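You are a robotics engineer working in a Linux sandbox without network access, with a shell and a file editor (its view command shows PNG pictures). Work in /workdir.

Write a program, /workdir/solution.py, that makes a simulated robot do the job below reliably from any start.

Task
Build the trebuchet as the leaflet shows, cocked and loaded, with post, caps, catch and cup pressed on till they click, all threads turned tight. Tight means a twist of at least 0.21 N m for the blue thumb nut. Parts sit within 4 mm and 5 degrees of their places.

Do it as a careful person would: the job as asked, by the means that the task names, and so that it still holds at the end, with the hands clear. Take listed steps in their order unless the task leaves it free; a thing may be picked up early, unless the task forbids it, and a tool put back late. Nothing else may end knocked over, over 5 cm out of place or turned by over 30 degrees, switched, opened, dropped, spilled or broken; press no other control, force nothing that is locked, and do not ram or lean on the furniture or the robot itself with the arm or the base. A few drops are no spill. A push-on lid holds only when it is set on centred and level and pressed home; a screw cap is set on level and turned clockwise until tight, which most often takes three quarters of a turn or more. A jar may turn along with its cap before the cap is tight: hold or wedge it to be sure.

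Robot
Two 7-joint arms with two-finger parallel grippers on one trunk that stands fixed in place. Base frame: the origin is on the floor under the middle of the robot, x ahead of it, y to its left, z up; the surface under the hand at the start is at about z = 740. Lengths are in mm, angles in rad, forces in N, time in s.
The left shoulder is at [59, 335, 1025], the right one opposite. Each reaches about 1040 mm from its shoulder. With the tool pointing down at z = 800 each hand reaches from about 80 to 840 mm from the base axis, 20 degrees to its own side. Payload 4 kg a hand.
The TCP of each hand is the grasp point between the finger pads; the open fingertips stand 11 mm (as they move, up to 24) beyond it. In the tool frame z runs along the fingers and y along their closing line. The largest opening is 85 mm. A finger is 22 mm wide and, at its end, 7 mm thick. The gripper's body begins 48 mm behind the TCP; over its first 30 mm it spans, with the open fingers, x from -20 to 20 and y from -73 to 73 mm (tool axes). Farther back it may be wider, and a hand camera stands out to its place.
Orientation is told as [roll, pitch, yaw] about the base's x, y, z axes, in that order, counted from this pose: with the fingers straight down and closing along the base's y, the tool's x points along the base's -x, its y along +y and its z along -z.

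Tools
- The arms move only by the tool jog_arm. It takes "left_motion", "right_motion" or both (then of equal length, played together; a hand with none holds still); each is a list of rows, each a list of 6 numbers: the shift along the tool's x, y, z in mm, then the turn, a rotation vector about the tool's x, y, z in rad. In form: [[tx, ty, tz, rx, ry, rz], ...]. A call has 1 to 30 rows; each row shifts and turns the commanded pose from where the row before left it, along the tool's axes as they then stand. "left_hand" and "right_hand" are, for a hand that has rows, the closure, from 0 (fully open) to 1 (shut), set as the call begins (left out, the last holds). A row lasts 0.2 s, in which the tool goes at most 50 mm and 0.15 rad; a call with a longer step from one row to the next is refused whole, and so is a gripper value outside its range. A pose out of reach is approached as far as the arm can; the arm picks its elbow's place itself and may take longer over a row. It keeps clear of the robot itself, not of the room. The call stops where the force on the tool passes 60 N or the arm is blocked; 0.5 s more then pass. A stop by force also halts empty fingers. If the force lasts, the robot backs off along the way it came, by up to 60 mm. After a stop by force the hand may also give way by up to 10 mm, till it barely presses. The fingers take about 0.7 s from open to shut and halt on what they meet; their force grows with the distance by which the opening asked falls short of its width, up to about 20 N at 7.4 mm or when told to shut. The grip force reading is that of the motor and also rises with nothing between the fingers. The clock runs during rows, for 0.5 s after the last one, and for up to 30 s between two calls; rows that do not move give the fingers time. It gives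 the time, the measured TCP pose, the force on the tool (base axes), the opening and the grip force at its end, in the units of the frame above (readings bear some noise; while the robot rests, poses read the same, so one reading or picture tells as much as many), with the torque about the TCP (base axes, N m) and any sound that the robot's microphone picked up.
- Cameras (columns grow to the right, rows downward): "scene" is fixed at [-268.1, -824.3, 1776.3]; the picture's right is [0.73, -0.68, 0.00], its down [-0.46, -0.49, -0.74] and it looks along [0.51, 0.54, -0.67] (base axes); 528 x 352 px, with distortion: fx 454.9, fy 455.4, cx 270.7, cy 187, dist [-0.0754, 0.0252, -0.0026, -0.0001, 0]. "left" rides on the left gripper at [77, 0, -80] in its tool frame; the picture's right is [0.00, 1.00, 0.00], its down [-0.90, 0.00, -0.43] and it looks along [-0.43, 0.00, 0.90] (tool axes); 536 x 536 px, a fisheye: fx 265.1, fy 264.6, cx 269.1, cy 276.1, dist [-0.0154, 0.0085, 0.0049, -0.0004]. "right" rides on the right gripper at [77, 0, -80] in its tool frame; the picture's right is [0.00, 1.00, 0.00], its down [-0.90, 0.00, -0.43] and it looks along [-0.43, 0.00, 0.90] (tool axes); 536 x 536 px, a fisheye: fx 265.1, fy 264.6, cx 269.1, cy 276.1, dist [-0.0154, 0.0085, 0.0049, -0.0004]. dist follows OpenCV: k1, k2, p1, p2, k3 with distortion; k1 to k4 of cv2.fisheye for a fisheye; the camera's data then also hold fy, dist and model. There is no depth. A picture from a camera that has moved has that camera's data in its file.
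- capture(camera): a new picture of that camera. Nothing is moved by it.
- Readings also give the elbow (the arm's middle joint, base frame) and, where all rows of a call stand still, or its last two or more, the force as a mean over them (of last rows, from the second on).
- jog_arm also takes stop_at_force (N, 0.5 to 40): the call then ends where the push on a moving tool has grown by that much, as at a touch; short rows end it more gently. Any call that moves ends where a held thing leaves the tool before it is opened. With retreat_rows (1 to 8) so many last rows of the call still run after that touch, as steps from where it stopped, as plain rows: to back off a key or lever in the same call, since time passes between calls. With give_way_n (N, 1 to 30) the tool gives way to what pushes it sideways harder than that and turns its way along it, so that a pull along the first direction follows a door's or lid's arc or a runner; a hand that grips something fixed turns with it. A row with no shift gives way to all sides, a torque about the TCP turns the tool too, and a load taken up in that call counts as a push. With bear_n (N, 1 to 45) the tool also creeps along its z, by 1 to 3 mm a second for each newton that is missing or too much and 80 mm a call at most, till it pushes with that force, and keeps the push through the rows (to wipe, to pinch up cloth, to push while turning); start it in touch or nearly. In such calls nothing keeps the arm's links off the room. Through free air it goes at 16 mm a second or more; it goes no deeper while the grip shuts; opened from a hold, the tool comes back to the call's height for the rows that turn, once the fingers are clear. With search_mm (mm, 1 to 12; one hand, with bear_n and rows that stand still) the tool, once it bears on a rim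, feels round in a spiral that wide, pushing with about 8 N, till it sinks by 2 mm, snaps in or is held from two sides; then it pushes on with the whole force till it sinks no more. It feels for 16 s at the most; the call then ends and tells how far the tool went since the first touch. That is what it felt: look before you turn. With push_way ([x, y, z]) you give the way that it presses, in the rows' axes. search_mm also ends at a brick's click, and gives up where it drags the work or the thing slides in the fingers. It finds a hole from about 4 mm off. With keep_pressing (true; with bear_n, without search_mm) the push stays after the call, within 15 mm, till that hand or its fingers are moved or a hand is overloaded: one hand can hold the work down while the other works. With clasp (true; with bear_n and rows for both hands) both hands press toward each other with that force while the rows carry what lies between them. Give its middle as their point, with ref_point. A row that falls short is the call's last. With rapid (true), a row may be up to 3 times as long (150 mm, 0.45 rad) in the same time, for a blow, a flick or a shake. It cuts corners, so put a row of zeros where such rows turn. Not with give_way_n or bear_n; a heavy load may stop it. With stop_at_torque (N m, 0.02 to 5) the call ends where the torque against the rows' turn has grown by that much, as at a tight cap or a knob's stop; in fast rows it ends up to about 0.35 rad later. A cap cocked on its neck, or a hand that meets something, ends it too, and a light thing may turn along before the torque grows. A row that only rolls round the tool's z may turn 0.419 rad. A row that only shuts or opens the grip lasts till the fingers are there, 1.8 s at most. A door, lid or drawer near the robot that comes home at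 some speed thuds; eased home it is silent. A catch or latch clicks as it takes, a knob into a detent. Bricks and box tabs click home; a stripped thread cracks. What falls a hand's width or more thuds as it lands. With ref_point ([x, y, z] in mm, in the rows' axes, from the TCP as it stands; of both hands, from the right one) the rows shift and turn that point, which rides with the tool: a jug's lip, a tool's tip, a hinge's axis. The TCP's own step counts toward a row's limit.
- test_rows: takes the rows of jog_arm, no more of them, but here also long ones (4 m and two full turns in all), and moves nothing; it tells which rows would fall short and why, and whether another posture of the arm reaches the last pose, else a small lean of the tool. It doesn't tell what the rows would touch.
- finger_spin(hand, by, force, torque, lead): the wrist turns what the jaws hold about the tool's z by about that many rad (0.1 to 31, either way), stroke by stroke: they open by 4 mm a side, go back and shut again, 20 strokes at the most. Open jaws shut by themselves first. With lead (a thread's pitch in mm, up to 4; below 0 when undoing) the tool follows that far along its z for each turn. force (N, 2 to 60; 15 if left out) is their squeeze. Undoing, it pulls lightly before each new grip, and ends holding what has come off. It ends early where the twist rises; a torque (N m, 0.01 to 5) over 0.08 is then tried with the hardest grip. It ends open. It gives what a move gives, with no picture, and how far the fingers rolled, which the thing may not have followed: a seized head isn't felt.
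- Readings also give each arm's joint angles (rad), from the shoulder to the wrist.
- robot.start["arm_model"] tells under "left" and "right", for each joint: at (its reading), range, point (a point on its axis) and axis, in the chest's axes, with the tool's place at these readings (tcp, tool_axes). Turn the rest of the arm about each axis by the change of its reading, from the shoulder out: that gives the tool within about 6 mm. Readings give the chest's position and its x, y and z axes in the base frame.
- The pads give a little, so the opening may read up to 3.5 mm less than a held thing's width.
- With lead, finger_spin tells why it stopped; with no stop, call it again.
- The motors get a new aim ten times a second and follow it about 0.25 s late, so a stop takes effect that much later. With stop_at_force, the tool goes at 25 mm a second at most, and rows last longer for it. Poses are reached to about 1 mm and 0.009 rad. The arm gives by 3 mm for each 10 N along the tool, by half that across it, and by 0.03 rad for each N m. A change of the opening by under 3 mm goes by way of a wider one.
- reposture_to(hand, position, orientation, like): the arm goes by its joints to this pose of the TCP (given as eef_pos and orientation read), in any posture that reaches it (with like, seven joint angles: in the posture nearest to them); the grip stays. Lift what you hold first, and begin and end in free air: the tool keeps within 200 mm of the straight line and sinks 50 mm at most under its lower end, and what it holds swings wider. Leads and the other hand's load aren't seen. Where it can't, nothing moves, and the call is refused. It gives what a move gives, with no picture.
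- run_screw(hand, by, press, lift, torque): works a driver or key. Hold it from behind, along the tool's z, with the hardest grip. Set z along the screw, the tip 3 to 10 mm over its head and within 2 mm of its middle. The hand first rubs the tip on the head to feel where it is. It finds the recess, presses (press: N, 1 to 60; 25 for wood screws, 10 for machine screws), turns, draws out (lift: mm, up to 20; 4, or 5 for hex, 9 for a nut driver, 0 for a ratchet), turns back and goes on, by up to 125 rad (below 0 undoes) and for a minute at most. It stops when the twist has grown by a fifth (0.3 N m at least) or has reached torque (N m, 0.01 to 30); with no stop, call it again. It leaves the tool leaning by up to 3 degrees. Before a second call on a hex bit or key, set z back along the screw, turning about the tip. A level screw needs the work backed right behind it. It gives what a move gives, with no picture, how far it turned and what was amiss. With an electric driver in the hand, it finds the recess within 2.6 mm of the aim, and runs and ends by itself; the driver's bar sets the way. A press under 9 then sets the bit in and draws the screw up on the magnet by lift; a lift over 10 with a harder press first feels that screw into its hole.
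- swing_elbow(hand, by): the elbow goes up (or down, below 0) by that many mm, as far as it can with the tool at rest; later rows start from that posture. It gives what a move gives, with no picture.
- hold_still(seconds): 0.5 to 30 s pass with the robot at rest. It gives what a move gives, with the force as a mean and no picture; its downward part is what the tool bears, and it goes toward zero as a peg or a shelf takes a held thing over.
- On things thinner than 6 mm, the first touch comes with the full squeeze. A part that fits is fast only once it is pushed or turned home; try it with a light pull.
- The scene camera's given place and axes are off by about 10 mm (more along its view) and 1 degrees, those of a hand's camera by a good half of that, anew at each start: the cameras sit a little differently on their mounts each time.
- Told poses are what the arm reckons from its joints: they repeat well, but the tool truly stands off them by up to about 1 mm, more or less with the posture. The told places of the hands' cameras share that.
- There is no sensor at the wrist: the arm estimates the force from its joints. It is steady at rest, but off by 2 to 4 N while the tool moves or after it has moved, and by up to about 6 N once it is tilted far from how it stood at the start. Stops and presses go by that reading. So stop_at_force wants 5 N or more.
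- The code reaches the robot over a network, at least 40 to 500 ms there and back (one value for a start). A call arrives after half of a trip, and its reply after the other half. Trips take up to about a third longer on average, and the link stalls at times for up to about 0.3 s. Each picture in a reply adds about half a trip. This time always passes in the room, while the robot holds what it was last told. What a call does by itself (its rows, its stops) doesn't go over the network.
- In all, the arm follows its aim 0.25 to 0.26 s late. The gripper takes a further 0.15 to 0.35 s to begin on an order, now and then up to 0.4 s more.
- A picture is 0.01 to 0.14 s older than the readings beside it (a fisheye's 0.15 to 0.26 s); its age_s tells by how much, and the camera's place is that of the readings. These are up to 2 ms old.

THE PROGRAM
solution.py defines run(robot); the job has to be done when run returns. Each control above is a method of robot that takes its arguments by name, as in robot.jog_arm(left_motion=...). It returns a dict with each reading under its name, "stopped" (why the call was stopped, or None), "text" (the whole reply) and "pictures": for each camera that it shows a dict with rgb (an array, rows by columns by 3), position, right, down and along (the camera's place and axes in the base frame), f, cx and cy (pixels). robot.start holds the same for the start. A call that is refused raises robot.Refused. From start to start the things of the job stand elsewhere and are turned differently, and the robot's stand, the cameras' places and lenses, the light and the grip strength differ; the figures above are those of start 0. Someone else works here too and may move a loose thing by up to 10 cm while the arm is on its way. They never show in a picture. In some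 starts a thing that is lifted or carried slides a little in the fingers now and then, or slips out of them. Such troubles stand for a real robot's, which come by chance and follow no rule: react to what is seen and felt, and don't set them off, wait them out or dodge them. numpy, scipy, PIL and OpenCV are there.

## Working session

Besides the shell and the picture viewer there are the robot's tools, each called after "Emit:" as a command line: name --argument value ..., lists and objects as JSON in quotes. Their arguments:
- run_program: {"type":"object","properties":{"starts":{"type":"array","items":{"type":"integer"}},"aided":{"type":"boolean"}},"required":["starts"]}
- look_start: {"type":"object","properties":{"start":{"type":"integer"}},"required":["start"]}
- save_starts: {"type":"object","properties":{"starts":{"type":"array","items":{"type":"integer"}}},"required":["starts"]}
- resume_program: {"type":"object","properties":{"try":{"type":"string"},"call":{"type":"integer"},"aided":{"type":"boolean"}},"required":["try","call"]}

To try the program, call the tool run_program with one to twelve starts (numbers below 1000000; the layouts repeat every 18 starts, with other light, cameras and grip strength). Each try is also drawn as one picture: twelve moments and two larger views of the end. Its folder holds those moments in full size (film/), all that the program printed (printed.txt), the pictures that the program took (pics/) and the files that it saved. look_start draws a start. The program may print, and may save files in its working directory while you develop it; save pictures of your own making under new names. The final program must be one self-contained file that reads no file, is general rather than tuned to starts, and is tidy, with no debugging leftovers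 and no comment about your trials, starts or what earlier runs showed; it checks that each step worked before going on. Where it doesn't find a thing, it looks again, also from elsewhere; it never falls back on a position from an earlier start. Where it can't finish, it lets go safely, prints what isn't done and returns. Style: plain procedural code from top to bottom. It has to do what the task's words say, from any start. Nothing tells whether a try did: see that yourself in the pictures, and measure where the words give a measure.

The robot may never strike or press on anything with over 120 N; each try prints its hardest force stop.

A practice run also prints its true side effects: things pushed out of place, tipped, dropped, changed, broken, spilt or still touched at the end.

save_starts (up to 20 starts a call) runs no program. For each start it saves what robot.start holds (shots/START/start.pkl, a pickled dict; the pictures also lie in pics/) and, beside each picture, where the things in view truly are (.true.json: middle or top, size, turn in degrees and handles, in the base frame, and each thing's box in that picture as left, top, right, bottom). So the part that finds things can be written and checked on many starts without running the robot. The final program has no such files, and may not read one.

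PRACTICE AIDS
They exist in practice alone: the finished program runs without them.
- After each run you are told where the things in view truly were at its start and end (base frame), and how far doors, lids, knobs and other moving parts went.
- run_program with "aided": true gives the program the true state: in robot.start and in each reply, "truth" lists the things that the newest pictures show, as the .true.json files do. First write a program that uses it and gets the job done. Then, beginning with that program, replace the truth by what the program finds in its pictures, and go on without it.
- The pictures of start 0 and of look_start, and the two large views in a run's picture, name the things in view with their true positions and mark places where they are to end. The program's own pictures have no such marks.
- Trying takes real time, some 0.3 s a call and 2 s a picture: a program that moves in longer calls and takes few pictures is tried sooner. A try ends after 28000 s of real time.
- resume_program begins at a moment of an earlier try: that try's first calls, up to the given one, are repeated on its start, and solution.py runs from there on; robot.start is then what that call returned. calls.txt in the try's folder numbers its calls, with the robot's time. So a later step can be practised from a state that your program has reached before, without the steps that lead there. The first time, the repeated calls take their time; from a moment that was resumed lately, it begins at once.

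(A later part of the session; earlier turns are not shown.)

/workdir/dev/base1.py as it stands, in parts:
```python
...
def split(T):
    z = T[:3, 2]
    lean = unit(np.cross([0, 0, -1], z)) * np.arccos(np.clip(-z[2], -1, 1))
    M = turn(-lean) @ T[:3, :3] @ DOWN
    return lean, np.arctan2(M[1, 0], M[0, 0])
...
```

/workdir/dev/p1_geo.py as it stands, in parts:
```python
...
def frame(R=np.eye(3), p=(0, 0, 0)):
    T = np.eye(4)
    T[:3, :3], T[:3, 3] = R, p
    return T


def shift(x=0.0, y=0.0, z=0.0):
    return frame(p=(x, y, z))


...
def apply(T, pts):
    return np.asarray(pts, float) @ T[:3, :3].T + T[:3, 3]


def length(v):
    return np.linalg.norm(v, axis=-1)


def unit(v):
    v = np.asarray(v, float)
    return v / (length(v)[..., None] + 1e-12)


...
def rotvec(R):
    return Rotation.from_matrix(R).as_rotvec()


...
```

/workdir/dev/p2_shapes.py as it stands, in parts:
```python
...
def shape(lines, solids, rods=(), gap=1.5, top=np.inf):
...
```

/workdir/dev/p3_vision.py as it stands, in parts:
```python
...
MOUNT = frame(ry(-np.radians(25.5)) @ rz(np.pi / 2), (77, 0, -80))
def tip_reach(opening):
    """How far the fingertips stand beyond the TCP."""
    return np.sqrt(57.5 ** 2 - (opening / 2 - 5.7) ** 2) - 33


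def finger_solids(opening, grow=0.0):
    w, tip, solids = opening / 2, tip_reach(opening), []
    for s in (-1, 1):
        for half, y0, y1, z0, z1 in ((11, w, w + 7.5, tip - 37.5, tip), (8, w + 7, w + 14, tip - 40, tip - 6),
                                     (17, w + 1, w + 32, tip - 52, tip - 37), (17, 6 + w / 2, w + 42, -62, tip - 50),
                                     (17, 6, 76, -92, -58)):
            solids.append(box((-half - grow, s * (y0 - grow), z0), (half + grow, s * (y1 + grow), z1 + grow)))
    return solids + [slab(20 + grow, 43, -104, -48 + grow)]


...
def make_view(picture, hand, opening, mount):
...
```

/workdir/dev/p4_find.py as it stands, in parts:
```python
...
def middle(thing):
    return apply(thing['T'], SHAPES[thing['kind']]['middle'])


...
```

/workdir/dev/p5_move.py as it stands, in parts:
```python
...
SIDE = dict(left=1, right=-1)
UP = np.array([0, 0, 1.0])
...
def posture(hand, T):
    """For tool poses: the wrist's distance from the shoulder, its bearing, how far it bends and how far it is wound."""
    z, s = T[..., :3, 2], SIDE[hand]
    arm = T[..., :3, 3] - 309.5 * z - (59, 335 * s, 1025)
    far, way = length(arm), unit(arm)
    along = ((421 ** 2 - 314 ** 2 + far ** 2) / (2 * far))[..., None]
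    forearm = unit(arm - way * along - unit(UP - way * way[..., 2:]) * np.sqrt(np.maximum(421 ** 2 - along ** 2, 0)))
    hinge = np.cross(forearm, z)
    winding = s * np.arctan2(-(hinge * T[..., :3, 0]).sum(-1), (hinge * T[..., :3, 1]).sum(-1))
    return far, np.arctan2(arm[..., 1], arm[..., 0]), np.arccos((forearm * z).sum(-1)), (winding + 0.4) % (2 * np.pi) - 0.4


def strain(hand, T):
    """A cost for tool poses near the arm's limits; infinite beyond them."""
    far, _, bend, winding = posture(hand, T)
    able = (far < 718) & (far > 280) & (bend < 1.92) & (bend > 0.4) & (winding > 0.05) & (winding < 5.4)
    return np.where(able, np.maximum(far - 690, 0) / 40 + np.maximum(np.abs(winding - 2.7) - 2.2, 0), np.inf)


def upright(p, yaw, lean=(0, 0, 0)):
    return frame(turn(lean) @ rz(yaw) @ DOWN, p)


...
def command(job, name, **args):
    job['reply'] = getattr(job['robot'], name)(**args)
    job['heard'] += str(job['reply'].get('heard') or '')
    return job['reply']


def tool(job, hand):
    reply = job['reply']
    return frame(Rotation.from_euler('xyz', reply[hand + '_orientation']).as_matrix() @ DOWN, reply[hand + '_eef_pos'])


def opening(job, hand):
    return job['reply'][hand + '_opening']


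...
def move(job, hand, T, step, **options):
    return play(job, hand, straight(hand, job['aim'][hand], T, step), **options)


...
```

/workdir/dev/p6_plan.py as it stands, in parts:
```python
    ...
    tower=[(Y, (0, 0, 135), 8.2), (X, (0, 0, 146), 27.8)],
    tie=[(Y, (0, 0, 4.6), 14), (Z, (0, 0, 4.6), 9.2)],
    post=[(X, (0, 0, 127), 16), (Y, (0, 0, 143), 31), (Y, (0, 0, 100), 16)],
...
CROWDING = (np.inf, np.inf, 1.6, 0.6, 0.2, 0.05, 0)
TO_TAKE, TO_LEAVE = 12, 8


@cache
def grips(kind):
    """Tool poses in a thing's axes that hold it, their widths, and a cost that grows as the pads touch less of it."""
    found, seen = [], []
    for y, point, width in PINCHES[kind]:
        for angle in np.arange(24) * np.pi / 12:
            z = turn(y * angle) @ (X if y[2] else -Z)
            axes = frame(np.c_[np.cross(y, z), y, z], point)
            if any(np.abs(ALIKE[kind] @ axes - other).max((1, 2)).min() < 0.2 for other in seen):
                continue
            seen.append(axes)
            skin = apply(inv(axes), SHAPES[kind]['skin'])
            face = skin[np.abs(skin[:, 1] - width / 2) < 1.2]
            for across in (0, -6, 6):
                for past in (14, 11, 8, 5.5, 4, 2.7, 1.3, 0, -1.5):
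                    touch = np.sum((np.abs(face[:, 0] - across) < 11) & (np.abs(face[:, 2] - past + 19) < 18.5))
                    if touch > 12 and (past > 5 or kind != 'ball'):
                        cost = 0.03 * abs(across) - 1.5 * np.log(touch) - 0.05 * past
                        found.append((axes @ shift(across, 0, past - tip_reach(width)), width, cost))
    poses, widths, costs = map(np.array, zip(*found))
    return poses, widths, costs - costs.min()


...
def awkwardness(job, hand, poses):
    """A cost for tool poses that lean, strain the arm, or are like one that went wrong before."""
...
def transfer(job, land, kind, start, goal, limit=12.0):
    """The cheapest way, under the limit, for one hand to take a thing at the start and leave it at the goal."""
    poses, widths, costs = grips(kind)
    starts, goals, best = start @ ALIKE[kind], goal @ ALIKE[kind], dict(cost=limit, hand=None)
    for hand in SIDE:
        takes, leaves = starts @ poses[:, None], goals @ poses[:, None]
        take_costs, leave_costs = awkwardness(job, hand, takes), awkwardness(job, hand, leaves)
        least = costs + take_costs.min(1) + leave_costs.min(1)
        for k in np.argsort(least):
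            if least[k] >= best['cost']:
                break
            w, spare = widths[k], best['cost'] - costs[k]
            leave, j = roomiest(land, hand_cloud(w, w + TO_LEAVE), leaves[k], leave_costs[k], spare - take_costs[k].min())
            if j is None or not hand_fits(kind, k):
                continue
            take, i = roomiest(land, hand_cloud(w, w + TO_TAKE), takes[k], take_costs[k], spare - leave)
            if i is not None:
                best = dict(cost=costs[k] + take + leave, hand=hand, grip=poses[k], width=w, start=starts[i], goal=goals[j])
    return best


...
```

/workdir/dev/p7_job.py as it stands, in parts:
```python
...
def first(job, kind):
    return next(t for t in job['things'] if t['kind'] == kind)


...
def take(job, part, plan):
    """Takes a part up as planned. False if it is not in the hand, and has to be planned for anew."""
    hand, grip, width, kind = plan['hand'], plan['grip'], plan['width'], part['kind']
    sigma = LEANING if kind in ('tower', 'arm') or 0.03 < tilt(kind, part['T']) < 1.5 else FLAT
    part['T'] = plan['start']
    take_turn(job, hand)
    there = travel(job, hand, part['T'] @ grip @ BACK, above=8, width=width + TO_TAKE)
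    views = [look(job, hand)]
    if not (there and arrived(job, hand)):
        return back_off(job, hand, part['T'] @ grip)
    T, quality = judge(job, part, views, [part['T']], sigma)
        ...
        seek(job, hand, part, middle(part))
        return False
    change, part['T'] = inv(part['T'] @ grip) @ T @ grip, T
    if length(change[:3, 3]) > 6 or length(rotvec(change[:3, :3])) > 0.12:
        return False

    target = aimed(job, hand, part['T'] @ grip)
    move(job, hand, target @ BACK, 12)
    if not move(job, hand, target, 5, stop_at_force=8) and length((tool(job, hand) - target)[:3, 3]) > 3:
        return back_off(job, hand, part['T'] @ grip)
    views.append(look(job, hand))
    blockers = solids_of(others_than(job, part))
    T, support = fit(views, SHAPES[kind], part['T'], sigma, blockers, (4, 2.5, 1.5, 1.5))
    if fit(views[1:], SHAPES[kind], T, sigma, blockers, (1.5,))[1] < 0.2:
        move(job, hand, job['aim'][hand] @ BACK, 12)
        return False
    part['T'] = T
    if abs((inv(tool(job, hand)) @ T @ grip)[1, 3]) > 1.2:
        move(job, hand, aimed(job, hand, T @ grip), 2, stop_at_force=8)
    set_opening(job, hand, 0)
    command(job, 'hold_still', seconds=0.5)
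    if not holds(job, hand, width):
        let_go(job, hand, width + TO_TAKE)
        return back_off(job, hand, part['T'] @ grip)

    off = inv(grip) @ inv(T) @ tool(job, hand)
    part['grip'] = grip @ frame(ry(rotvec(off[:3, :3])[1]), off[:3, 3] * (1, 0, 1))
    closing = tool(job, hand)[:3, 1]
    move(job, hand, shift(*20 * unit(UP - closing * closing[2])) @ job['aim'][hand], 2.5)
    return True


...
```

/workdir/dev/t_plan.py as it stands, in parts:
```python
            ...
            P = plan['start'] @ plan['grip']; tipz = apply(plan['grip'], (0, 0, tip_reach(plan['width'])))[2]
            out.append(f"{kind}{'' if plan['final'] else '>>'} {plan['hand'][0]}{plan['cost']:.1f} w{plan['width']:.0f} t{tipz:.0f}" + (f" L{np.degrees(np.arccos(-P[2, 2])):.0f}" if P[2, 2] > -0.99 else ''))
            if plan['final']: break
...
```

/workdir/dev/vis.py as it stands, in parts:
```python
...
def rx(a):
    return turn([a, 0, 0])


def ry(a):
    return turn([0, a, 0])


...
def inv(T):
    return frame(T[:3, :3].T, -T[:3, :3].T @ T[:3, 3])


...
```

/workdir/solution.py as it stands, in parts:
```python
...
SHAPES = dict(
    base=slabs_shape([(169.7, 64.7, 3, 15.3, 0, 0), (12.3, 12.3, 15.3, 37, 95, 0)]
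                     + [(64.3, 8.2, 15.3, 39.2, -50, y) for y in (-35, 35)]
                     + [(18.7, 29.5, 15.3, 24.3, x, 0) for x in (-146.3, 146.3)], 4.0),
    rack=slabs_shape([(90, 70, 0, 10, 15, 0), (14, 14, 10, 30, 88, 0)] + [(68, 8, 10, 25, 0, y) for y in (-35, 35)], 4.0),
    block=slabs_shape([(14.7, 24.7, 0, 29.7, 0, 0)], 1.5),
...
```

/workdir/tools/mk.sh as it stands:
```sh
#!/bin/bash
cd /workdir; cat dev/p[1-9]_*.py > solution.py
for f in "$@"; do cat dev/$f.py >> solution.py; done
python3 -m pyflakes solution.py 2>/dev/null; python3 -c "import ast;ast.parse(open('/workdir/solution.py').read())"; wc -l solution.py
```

```bash
cd /workdir; cat > dev/e9.py <<'E'
def run(robot):
    job = dict(robot=robot, reply=robot.start, heard='', things=[], mount=dict(left=MOUNT, right=MOUNT), table=dict(left=None, right=None))
    job['aim'] = {h: tool(job, h) for h in SIDE}
    h = 'left'
    for x, y in ((380, 330), (310, 240), (300, 335), (330, 480), (310, 50)):
        for yaw in (20, 100, 190, 270):
            b = np.arctan2(y - 335, x - 59); T = upright((x, y, 765), b + np.radians(yaw))
            ok = move(job, h, shift(z=130) @ T, 40); ok = move(job, h, T, 30); r = tool(job, h); e = inv(T) @ r
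            print(x, y, yaw, ok, e[:3, 3].round(1), rotvec(e[:3, :3]).round(3), np.round(posture(h, T), 2), np.round(job['reply'][h + '_joint angles'], 1), round(job['reply']['clock']))
            move(job, h, shift(z=130) @ T, 40)
E
tools/mk.sh e9
```

```text
1417 solution.py
```

Emit:
run_program --starts '[24]' --aided true

```text
start 24: the program ran to its end; ended at 147 s after 64 calls; force stops 0; side effects: none; picture: runs/025_start24/film.png
truly, at the start (base frame, mm): trebuchet base middle [645.0, 60.0, 759.0], turned -89.0 degrees; ballast block middle [625.0, -167.0, 755.0], turned 29.0 degrees; ballast block middle [545.0, -211.0, 755.0], turned -176.0 degrees; tower frame middle [708.0, 379.0, 830.0], turned -94.0 degrees; tower frame middle [778.0, 375.0, 830.0], turned -94.0 degrees; cross tie middle [511.0, 275.0, 744.0], turned -123.0 degrees; cross tie middle [510.0, -20.0, 744.0], turned 136.0 degrees; throwing arm middle [778.0, 74.0, 779.0], turned -91.0 degrees; counterweight disc middle [821.0, -139.0, 744.0], turned -45.0 degrees; counterweight disc middle [506.0, -112.0, 744.0], turned 131.0 degrees; counterweight disc middle [621.0, -307.0, 744.0], turned -37.0 degrees; contest ball middle [747.0, -184.0, 766.0], turned -79.0 degrees; bearing cap middle [696.0, 488.0, 747.0], turned 168.0 degrees; bearing cap middle [497.0, 466.0, 747.0], turned 167.0 degrees; catch post middle [537.0, 158.0, 817.0], turned -159.0 degrees; arm catch middle [597.0, 362.0, 754.0], turned 17.0 degrees
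truly, at the end (base frame, mm): trebuchet base middle [645.0, 60.0, 759.0], turned -89.0 degrees; ballast block middle [625.0, -167.0, 755.0], turned 29.0 degrees; ballast block middle [545.0, -211.0, 755.0], turned -176.0 degrees; tower frame middle [708.0, 379.0, 830.0], turned -94.0 degrees; tower frame middle [778.0, 375.0, 830.0], turned -94.0 degrees; cross tie middle [511.0, 275.0, 744.0], turned -123.0 degrees; cross tie middle [510.0, -20.0, 744.0], turned 136.0 degrees; throwing arm middle [778.0, 74.0, 779.0], turned -91.0 degrees; counterweight disc middle [821.0, -139.0, 744.0], turned -45.0 degrees; counterweight disc middle [506.0, -112.0, 744.0], turned 131.0 degrees; counterweight disc middle [621.0, -307.0, 744.0], turned -37.0 degrees; contest ball middle [747.0, -184.0, 766.0], turned -79.0 degrees; bearing cap middle [696.0, 488.0, 747.0], turned 168.0 degrees; bearing cap middle [497.0, 466.0, 747.0], turned 167.0 degrees; catch post middle [537.0, 158.0, 817.0], turned -159.0 degrees; arm catch middle [597.0, 362.0, 754.0], turned 17.0 degrees
.1 0.2 0.2] [ 0.002 -0.005 -0.002] [ 3.2483e+02 -2.0000e-02  2.9000e-01  3.3200e+00] [-0.   0.6 -0.1  2.3  0.1  0.3 -0.3] 16
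380 330 270 True [-0.2  0.2  0.6] [ 0.003 -0.001 -0.001] [ 3.2483e+02 -2.0000e-02  2.9000e-01  4.7100e+00] [ 0.1  0.6  0.1  2.3 -0.2  0.3 -1.4] 22
310 240 20 True [-0.1  0.3  0.3] [0.003 0.002 0.001] [ 2.729e+02 -3.600e-01  1.600e-01  3.500e-01] [ 0.1  0.6 -0.3  2.4  0.8  0.2  2. ] 35
310 240 100 True [-0.4 -0.   0.3] [-0.007  0.002  0.003] [ 2.729e+02 -3.600e-01  1.600e-01  1.750e+00] [ 0.2  0.6 -0.2  2.4  0.6  0.2  0.8] 41
310 240 190 True [-0.  -0.6  0.5] [0.002 0.    0.001] [ 2.729e+02 -3.600e-01  1.600e-01  3.320e+00] [ 0.3  0.6 -0.1  2.4  0.3  0.2 -0.5] 47
310 240 270 True [ 0.4 -0.4 -0.2] [ 0.004  0.003 -0.003] [ 2.729e+02 -3.600e-01  1.600e-01  4.710e+00] [ 0.3  0.5 -0.   2.4  0.1  0.2 -1.7] 54
300 335 20 True [0.8 0.3 0.5] [ 0.     0.004 -0.002] [2.4603e+02 0.0000e+00 9.0000e-02 3.5000e-01] [-0.1  0.5 -0.1  2.5  0.6  0.1  2.2] 65
300 335 100 True [-0.8  0.3 -0.3] [-0.003  0.003  0.   ] [2.4603e+02 0.0000e+00 9.0000e-02 1.7500e+00] [-0.1  0.5 -0.1  2.5  0.4  0.1  1. ] 71
300 335 190 True [ 0.5 -0.   0.5] [ 0.     0.    -0.002] [2.4603e+02 0.0000e+00 9.0000e-02 3.3200e+00] [-0.1  0.5 -0.1  2.5  0.3  0.1 -0.5] 77
300 335 270 True [0.3 0.2 0.2] [-0.002 -0.002 -0.005] [2.4603e+02 0.0000e+00 9.0000e-02 4.7100e+00] [-0.1  0.5 -0.   2.5  0.2  0.1 -1.8] 84
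330 480 20 True [-0.1  1.3  0.2] [ 0.002  0.004 -0.008] [3.1131e+02 4.9000e-01 2.5000e-01 3.5000e-01] [-0.8  0.6 -0.4  2.3  0.7  0.3  2.1] 94
330 480 100 True [-0.6  0.1  0.7] [ 0.002  0.003 -0.006] [3.1131e+02 4.9000e-01 2.5000e-01 1.7500e+00] [-0.7  0.6 -0.2  2.3  0.4  0.3  1. ] 100
330 480 190 True [-0.2 -1.   0.2] [-0.002 -0.003 -0.005] [3.1131e+02 4.9000e-01 2.5000e-01 3.3200e+00] [-0.5  0.6 -0.   2.3  0.1  0.3 -0.2] 107
330 480 270 True [ 0.9 -0.3  0.2] [ 0.002  0.003 -0.01 ] [3.1131e+02 4.9000e-01 2.5000e-01 4.7100e+00] [-0.4  0.6  0.1  2.3 -0.2  0.3 -1.4] 113
310 50 20 True [-0.7  1.1  0. ] [-0.002  0.002 -0.006] [ 3.8298e+02 -8.5000e-01  4.2000e-01  3.5000e-01] [ 0.3  0.8 -0.9  2.1  1.   0.7  1.8] 127
310 50 100 True [-1.1 -0.9  0. ] [-0.002 -0.002 -0.005] [382.98  -0.85   0.42   1.75] [ 0.5  0.7 -0.5  2.1  0.7  0.5  0.7] 133
310 50 190 True [ 0.8 -1.4  0. ] [-0.    -0.002 -0.006] [382.98  -0.85   0.42   3.32] [ 0.7  0.7 -0.2  2.1  0.3  0.4 -0.5] 140
310 50 270 True [1.4 1.3 0.4] [ 0.002 -0.    -0.008] [382.98  -0.85   0.42   4.71] [ 0.8  0.6 -0.   2.1  0.   0.4 -1.6] 146
```

```bash
cd /workdir; python3 - <<'E'
p=open('/workdir/dev/p5_move.py').read()
p=p.replace("""    hinge = np.cross(forearm, z)
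""","""    hinge = np.cross(forearm, z) + 0.5 * unit(np.cross(UP, way))
""")
p=p.replace("able = (far < 718) & (far > 280) & (bend < 1.92) & (bend > 0.4) & (winding > 0.05) & (winding < 5.4)","able = (far < 718) & (far > 243) & (bend < 1.92) & (winding > 0.05) & (winding < 5.4)")
open('/workdir/dev/p5_move.py','w').write(p)
p=open('/workdir/dev/p7_job.py').read()
p=p.replace("""    if not move(job, hand, target, 5, stop_at_force=8) and length((tool(job, hand) - target)[:3, 3]) > 3:
""","""    move(job, hand, target, 5, stop_at_force=8)
    if length((tool(job, hand) - part['T'] @ grip)[:3, 3]) > 3.5:
""")
open('/workdir/dev/p7_job.py','w').write(p)
E
cat > dev/hooks.py <<'E'


# ---- development hooks
import pickle, time, traceback, sys, copy
np.set_printoptions(precision=1, suppress=True, linewidth=200)
_N = dict(look=0, call=0, truth=[], job=None, t0=time.time())
_KIND = {'ballast block': ('block', 15), 'tower frame': ('tower', 80), 'cross tie': ('tie', 4.5), 'throwing arm': ('arm', 27), 'counterweight disc': ('disc', 4.5), 'contest ball': ('ball', 26), 'bearing cap': ('cap', 7.4), 'catch post': ('post', 77.3), 'arm catch': ('catch', 14.3), 'blue thumb nut': ('nut', 7), 'throwing cup': ('cup', 14), 'trebuchet base': ('base', 19.4)}
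def _p(T): return 'None' if T is None else f"{T[:3, 3]} y{np.degrees(np.arctan2(T[1, 0], T[0, 0])):.0f} t{np.degrees(np.arccos(np.clip(abs(T[2, 2]), -1, 1))):.1f}"
def _log(*a):
    j = _N['job']; print(f"[{j['reply']['clock']:.0f}s c{_N['call']} v{_N['look']}]", *a); sys.stdout.flush()
def _err(kind, T):
    if T is None: return ''
    c = apply(T, SHAPES[kind]['middle']); tr = [t for t in _N['truth'] if _KIND.get(t['name'], ('',))[0] == kind]
    if not tr: return ''
    t = min(tr, key=lambda t: length(t['centre'] - c)); return f"err{c - t['centre']}" + (f" tilt{t['tilt']}" if t['tilt'] else '')
def _state(job):
    return dict(things=[{k: v for k, v in t.items()} for t in job['things']], built=[next(i for i, t in enumerate(job['things']) if t is b) for b in job['built']],
                **{k: job.get(k) for k in ('mount', 'table', 'hull', 'failed', 'aim')})
def _wrap(name):
    def deco(f):
        g = globals()[name]; globals()[name] = lambda *a, **k: f(g, *a, **k)
    return deco
@_wrap('command')
def _(g, job, name, **args):
    _N['job'] = job; r = g(job, name, **args); _N['call'] += 1
    s = r['stopped'] or ''
    if r.get('heard') or s and 'changed by as much' not in s or name == 'finger_spin' or 'fell short' in r['text'] or 'search_mm' in args:
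        x = [l for l in r['text'].split('\n') if l and not l.startswith(('left_', 'right_', 'chest', 'clock', 'left joints', 'right joints'))]
        _log('   >', name, {k: v for k, v in args.items() if 'motion' not in k and k != 'push_way'}, ' | '.join(x)[:260])
    return r
def look(job, hand):
    command(job, 'hold_still', seconds=0.5); r = job['robot'].capture(camera=hand); _N['call'] += 1; _N['look'] += 1; _N['truth'] = r.get('truth', [])
    pickle.dump(dict(pic=r['pictures'][hand], hand=hand, truth=_N['truth'], state=_state(job), call=_N['call'], r={k: v for k, v in job['reply'].items() if k not in ('pictures', 'truth', 'text')}), open(f"v{_N['look']:03d}.pkl", 'wb'))
    view = make_view(r['pictures'][hand], hand, opening(job, hand), job['mount'][hand]); view['table'] = job['table'][hand]
    return view
@_wrap('calibrate')
def _(g, views, base):
    m, T, q = g(views, base)
    if q > 0.5 or len(views) > 5: _log('cal', views[0]['hand'], len(views), round(q, 2), m[:3, 3] - MOUNT[:3, 3], np.degrees(rotvec(m[:3, :3] @ MOUNT[:3, :3].T)), _p(T))
    return m, T, q
@_wrap('judge')
def _(g, job, thing, views, seeds, sigma):
    _N['job'] = job; T, q = g(job, thing, views, seeds, sigma); _log('  judge', thing['kind'], len(views), len(seeds), f'q{q:.2f}', _p(T), _err(thing['kind'], T) if len(views) < 4 else ''); return T, q
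@_wrap('take')
def _(g, job, part, plan):
    P = plan['start'] @ plan['grip']
    _log('TAKE', part['kind'], plan['hand'], f"cost{plan['cost']:.1f} w{plan['width']} tips{apply(plan['grip'], (0, 0, tip_reach(plan['width'])))}", _p(P), '' if plan['final'] else 'RELAY ' + _p(plan['goal']))
    ok = g(job, part, plan); _log('  taken' if ok else '  NOT TAKEN', opening(job, plan['hand']), (inv(plan['grip']) @ part['grip'])[:3, 3] if ok else ''); return ok
@_wrap('see_in_hand')
def _(g, job, hand, part, view):
    was = part['grip']; s = g(job, hand, part, view); d = was @ inv(part['grip']); ax = inv(was) @ d @ was
    _log('  inhand', f's{s:.2f}', (inv(part['grip']) - inv(was))[:3, 3], np.degrees(rotvec(inv(part['grip'])[:3, :3] @ was[:3, :3])), _err(part['kind'], part['T'])); return s
@_wrap('seat_in_view')
def _(g, job, view, part, step):
    B = first(job, 'base')['T']; T = g(job, view, part, step); _N['seat'] = T
    _log('  seat', (inv(B @ step[1]) @ T)[:3, 3], 'base moved', (first(job, 'base')['T'] - B)[:2, 3], 'part off', apply(inv(T), middle(part)) - SHAPES[part['kind']]['middle']); return T
@_wrap('move')
def _(g, job, hand, T, step, **o):
    ok = g(job, hand, T, step, **o)
    if 'stop_at_force' in o: _log('  down', 'free' if ok else 'TOUCH', (tool(job, hand) - T)[:3, 3], 'F', np.array(job['reply'][hand + '_force']))
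    return ok
@_wrap('press')
def _(g, job, hand, force, **o):
    A = tool(job, hand); g(job, hand, force, **o); _log('  press', force, o, (tool(job, hand) - A)[:3, 3], 'F', np.array(job['reply'][hand + '_force']))
for _name in ('put', 'is_seated', 'tighten', 'seek', 'back_off', 'search_table'):
    @_wrap(_name)
    def _(g, *a, _name=_name):
        r = g(*a)
        if _name != 'search_table' and (r is not True and r is not np.True_ or _name != 'put'): _log(_name.upper(), r)
        return r
@_wrap('run')
def _(g, robot):
    for h in SIDE: pickle.dump(dict(pic=robot.start['pictures'][h], hand=h, truth=robot.start.get('truth'), r={k: v for k, v in robot.start.items() if k not in ('pictures', 'truth', 'text')}), open(h[0] + 's.pkl', 'wb'))
    try: g(robot)
    except Exception: print(traceback.format_exc())
    print('real', round(time.time() - _N['t0']), 'cpu', round(time.process_time()), 'sim', _N['job']['reply']['clock'], 'looks', _N['look'])
E
python3 dev/t_plan.py 0 6 14 15; tools/mk.sh hooks
```

```text
0 12s block r1.9 w50 t14; block r1.9 w30 t12; tower l0.0 w8 t121; tower l0.0 w8 t121; tie l3.9 w14 t2; tie>> l11.9 w14 t0 L45; tie r2.9 w14 t2; post l0.0 w16 t113; arm l0.8 w16 t-9; catch l1.5 w6 t16; cap l3.3 w34 t2; cap l3.3 w34 t2; disc r1.4 w40 t3; disc r1.5 w40 t3; disc l1.5 w40 t3; nut r0.7 w30 t12; cup r0.0 w49 t6; ball r0.2 w52 t15
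6 12s block r1.9 w50 t14; block l2.7 w30 t15 L15; tower l0.4 w8 t124 L15; tower l1.7 w28 t132 L15; tie l3.9 w14 t2; tie l3.9 w14 t2; post l0.3 w16 t113 L15; arm NONE!!!; catch l2.0 w6 t18 L15; cap l4.2 w14 t6 L15; cap l3.3 w34 t2; disc l1.4 w40 t3; disc r3.8 w40 t2 L30; disc r3.8 w40 t8 L30; nut r2.5 w30 t7 L30; cup r0.3 w49 t6; ball r0.6 w52 t18 L15
14 11s block r1.9 w50 t14; block r2.6 w30 t15 L15; tower l0.3 w8 t121; tower l0.0 w8 t121; tie l3.9 w14 t2; tie l3.9 w14 t2; post r0.0 w16 t113; arm l2.7 w16 t-2 L30; catch l2.1 w6 t18 L15; cap l3.9 w34 t2; cap l5.2 w14 t9 L30; disc l1.9 w40 t3; disc r3.0 w40 t5 L15; disc r3.1 w40 t5 L15; nut r2.2 w30 t4 L15; cup r0.0 w49 t6; ball r0.5 w52 t15
15 7s block r1.9 w50 t14; block r3.6 w50 t18 L30; tower l0.6 w8 t124 L15; tower l0.0 w8 t121; tie l3.9 w14 t2; tie r3.9 w14 t2; post r0.7 w16 t113 L15; arm r2.5 w16 t-5 L30; catch r2.0 w6 t18 L15; cap r4.2 w14 t6 L15; cap l3.4 w34 t2; disc r2.4 w40 t4 L15; disc r2.6 w40 t5 L15; disc r2.6 w40 t5 L15; nut r1.6 w30 t5 L15; cup r0.0 w49 t6; ball r0.2 w52 t15
1484 solution.py
```

```bash
cd /workdir; python3 - <<'E'
p=open('/workdir/dev/p6_plan.py').read()
p=p.replace("tie=[(Y, (0, 0, 4.6), 14), (Z, (0, 0, 4.6), 9.2)],","tie=[(Y, (x, 0, 4.6), 14) for x in (0, -24, 24)] + [(Z, (0, 0, 4.6), 9.2)],")
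p=p.replace("cost = 0.03 * abs(across) - 1.5 * np.log(touch) - 0.05 * past","cost = 0.03 * (abs(across) + abs(point[0])) - 1.5 * np.log(touch) - 0.05 * past")
p=p.replace("TO_TAKE, TO_LEAVE = 12, 8\n","""TO_TAKE, TO_LEAVE = 12, 8
# Far from the shoulder the fingers may come in a little askew; the part then rolls into line as they shut.
ASKEW = np.array([0, -0.09, 0.09, -0.18, 0.18])
ROLLS = np.array([shift(z=15) @ frame(rx(a)) @ shift(z=-15) for a in ASKEW])
""")
p=p.replace("""        takes, leaves = starts @ poses[:, None], goals @ poses[:, None]
        take_costs, leave_costs = awkwardness(job, hand, takes), awkwardness(job, hand, leaves)
""","""        leaves = goals @ poses[:, None]
        leave_costs = awkwardness(job, hand, leaves)
        takes = starts @ poses[:, None]
        able = np.isfinite(leave_costs).any(1) & (takes[..., 2, 2] < -0.5).any(1)
        takes = (takes[:, :, None] @ rolls).reshape(len(poses), -1, 4, 4)
        take_costs = np.full(takes.shape[:2], np.inf)
        take_costs[able] = awkwardness(job, hand, takes[able]) + np.tile(14 * np.abs(ASKEW[:len(rolls)]), len(starts))
""")
p=p.replace("""dict(cost=limit, hand=None)
""","""dict(cost=limit, hand=None)
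    rolls = ROLLS[:1] if len(starts) > 20 else ROLLS
""")
p=p.replace("""                best = dict(cost=costs[k] + take + leave, hand=hand, grip=poses[k], width=w, start=starts[i], goal=goals[j])
""","""                best = dict(cost=costs[k] + take + leave, hand=hand, width=w, grip=poses[k], goal=goals[j],
                            start=starts[i // len(rolls)], reach=poses[k] @ rolls[i % len(rolls)])
""")
open('/workdir/dev/p6_plan.py','w').write(p)
p=open('/workdir/dev/p7_job.py').read()
p=p.replace("hand, grip, width, kind = plan['hand'], plan['grip'], plan['width'], part['kind']","hand, grip, width, kind = plan['hand'], plan['reach'], plan['width'], part['kind']")
p=p.replace("part['grip'] = grip @ frame(ry(","part['grip'] = plan['grip'] @ frame(ry(")
open('/workdir/dev/p7_job.py','w').write(p)
p=open('/workdir/dev/p3_vision.py').read()
p=p.replace("(17, 6, 76, -92, -58)):","(17, 6, 67 + w / 4.7, -92, -58)):")
open('/workdir/dev/p3_vision.py','w').write(p)
E
sed -i "s/P = plan\['start'\] @ plan\['grip'\]/P = plan['start'] @ plan['reach']/" dev/t_plan.py dev/hooks.py
sed -i "s/if P\[2, 2\] > -0.99 else ''))/if P[2, 2] > -0.99 else '') + (' askew' if np.abs(plan['reach'] - plan['grip']).max() > 0.01 else ''))/" dev/t_plan.py
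python3 dev/t_plan.py 0 6 ; tools/mk.sh hooks
```

```text
0 15s block r1.9 w50 t14; block r1.9 w30 t12; tower l0.0 w8 t121; tower l0.0 w8 t121; tie l3.9 w14 t2; tie>> l9.7 w14 t5 L15; tie r2.9 w14 t2; post l0.0 w16 t113; arm l0.8 w16 t-9; catch l1.5 w6 t16; cap l3.3 w34 t2; cap l3.3 w34 t2; disc r1.4 w40 t3; disc r1.5 w40 t3; disc l1.5 w40 t3; nut r0.7 w30 t12; cup r0.0 w49 t6; ball r0.2 w52 t15
6 10s block r1.9 w50 t14; block l2.7 w30 t15 L15; tower l0.4 w8 t124 L15; tower l1.7 w28 t132 L15; tie l3.9 w14 t2; tie l3.9 w14 t2; post l0.3 w16 t113 L15; arm l3.7 w16 t-5 L16 askew; catch l2.0 w6 t18 L15; cap l4.2 w14 t6 L15; cap l3.3 w34 t2; disc l1.4 w40 t3; disc r3.8 w40 t2 L30; disc r3.8 w40 t8 L30; nut r2.5 w30 t7 L30; cup r0.3 w49 t6; ball r0.6 w52 t18 L15
1494 solution.py
```

Emit:
run_program --starts '[19]' --aided true

```text
start 19: the program ran to its end; ended at 974 s after 518 calls; force stops 0; side effects: none; picture: runs/026_start19/film.png
truly, at the start (base frame, mm): trebuchet base middle [557.0, -50.0, 759.0], turned -90.0 degrees; ballast block middle [446.0, -51.0, 755.0], turned 100.0 degrees; ballast block middle [426.0, -387.0, 755.0], turned -11.0 degrees; tower frame middle [574.0, 298.0, 830.0], turned -90.0 degrees; tower frame middle [644.0, 298.0, 830.0], turned -90.0 degrees; cross tie middle [484.0, 227.0, 744.0], turned -143.0 degrees; cross tie middle [438.0, 100.0, 744.0], turned -84.0 degrees; throwing arm middle [699.0, -9.0, 779.0], turned -88.0 degrees; counterweight disc middle [722.0, -350.0, 744.0], turned -97.0 degrees; counterweight disc middle [420.0, -171.0, 744.0], turned -1.0 degrees; counterweight disc middle [448.0, -271.0, 744.0], turned 116.0 degrees; contest ball middle [589.0, -413.0, 766.0], turned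 -51.0 degrees; bearing cap middle [476.0, 344.0, 747.0], turned -167.0 degrees; bearing cap middle [736.0, 169.0, 747.0], turned 29.0 degrees; catch post middle [441.0, 8.0, 817.0], turned 76.0 degrees; arm catch middle [533.0, 423.0, 754.0], turned -172.0 degrees
truly, at the end (base frame, mm): trebuchet base middle [557.0, -50.0, 759.0], turned -90.0 degrees; ballast block middle [557.0, 97.0, 770.0], turned -90.0 degrees; ballast block middle [557.0, -196.0, 770.0], turned 90.0 degrees; tower frame middle [522.0, 0.0, 835.0], turned 90.0 degrees; tower frame middle [592.0, 0.0, 835.0], turned 90.0 degrees; cross tie middle [557.0, 51.0, 789.0], turned -180.0 degrees; cross tie middle [557.0, -51.0, 789.0], turned 0.0 degrees; throwing arm middle [556.0, -65.0, 928.0], turned -90.0 degrees; counterweight disc middle [557.0, 65.0, 917.0], turned -121.0 degrees; counterweight disc middle [557.0, 65.0, 935.0], turned 56.0 degrees; contest ball middle [589.0, -413.0, 766.0], turned -51.0 degrees; bearing cap middle [592.0, 0.0, 913.0], turned -90.0 degrees; bearing cap middle [522.0, 0.0, 913.0], turned 90.0 degrees; catch post middle [557.0, -145.0, 832.0], turned -90.0 degrees; arm catch middle [557.0, -145.0, 914.0], turned -90.0 degrees; blue thumb nut middle [557.0, 65.0, 954.0], turned 78.0 degrees
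2 q0.76 [557.2  62.4 921.2] y-90 t2.9 err[ 0.4 -1.5 -0.3]
[675s c356 v74] IS_SEATED True
[675s c356 v74] TAKE disc right cost2.0 w39.5 tips[0.  0.  3.2] [ 447.6 -271.7  766. ] y150 t0.0 
[681s c359 v75]   judge disc 1 1 q0.80 [ 447.3 -271.4  740. ] y-30 t0.0 err[-0.7 -0.4  0.5]
[685s c361 v75]   down free [ 0.4 -1.  -0.4] F [1.5 0.1 0.5]
[692s c366 v76]   taken 40.0 [0.  0.  0.1]
[698s c369 v77]   inhand s0.72 [ 0.4  0.3 -0.2] [ 0.4  0.5 -0. ] err[ 0.6 -1.3  0.6]
[698s c369 v77]   seat [-0.6 -0.4 -0.1] base moved [-0.1  0.1] part off [ 1.6  0.9 49.6]
[704s c371 v77]   down free [ 1.2 -1.5  2.2] F [ 2.1 -0.2  2.2]
[709s c376 v78]   seat [ 0.  -0.   0.1] base moved [ 0.  -0.4] part off [-0.4  0.6  0.6]
[709s c376 v78]   judge disc 1 2 q0.65 [556.8  63.3 929.9] y-90 t2.7 err[-0.  -1.7 -0.6]
[709s c376 v78] IS_SEATED True
[709s c376 v78] TAKE nut right cost1.4 w29.5 tips[0.  0.  1.5] [ 500.  -364.9  765.3] y105 t0.0 
[715s c379 v79]   judge nut 1 1 q0.70 [ 500.1 -364.1  740. ] y-75 t0.0 
[720s c381 v79]   down free [ 1.  -2.1  0.1] F [ 1.4 -0.9  1.4]
[726s c386 v80]   taken 29.7 [-0.3  0.  -0.3]
[733s c389 v81]   inhand s0.75 [-0.7  0.1  0.3] [ 0.7 -1.1  0. ] 
[733s c389 v81]   seat [-0.5 -0.1 -0. ] base moved [0.1 0.3] part off [ 3.   0.3 32.9]
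[737s c391 v81]   down free [ 0.9 -1.7  1.4] F [ 2.5 -0.9  2.8]
[742s c396 v82]   seat [-0.5 -0.   0.1] base moved [-0.   0.4] part off [ 0.4  0.4 -0.7]
[742s c396 v82]   judge nut 1 2 q0.65 [556.9  66.2 950.4] y-90 t1.4 
[742s c396 v82] IS_SEATED False
[762s c406 v85]   judge nut 3 10 q0.10 [704.5  72.2 751.3] y-178 t79.9 
[819s c439 v95]   judge nut 13 4 q0.30 [608. 550. 740.] y-0 t0.0 
[819s c439 v95]   judge nut 13 9 q0.40 [595.1 539.1 753.8] y101 t77.4 
[819s c439 v95] SEEK None
[819s c439 v95] TAKE nut left cost7.6 w29.5 tips[-11.   0.   7.] [599.  540.2 767.8] y12 t12.7 RELAY [456.  195.2 754.5] y19 t90.0
[841s c443 v96]   judge nut 1 1 q0.18 [597.  541.1 754.3] y-157 t82.2 
[841s c443 v96]   judge nut 1 4 q0.09 [605.8 549.5 740. ] y-0 t0.0 
[862s c454 v99]   judge nut 3 10 q0.31 [632.3 577.8 751.3] y95 t77.0 
[911s c485 v109]   judge nut 13 4 q0.00 [ 559.5 -146.   755.3] y0 t0.0 
[911s c485 v109]   judge nut 13 10 q0.10 [605.6 523.3 755.4] y159 t83.7 
[911s c485 v109] SEEK None
[911s c485 v109]   NOT TAKEN 85.1 
[966s c517 v119]   judge nut 10 4 q0.29 [609.5 542.  740. ] y0 t0.0 
[966s c517 v119]   judge nut 10 9 q0.29 [593.6 532.8 758.5] y98 t84.4 
Not done: nut, cup, ball
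real 1484 cpu 88 sim 974.4 looks 119
```

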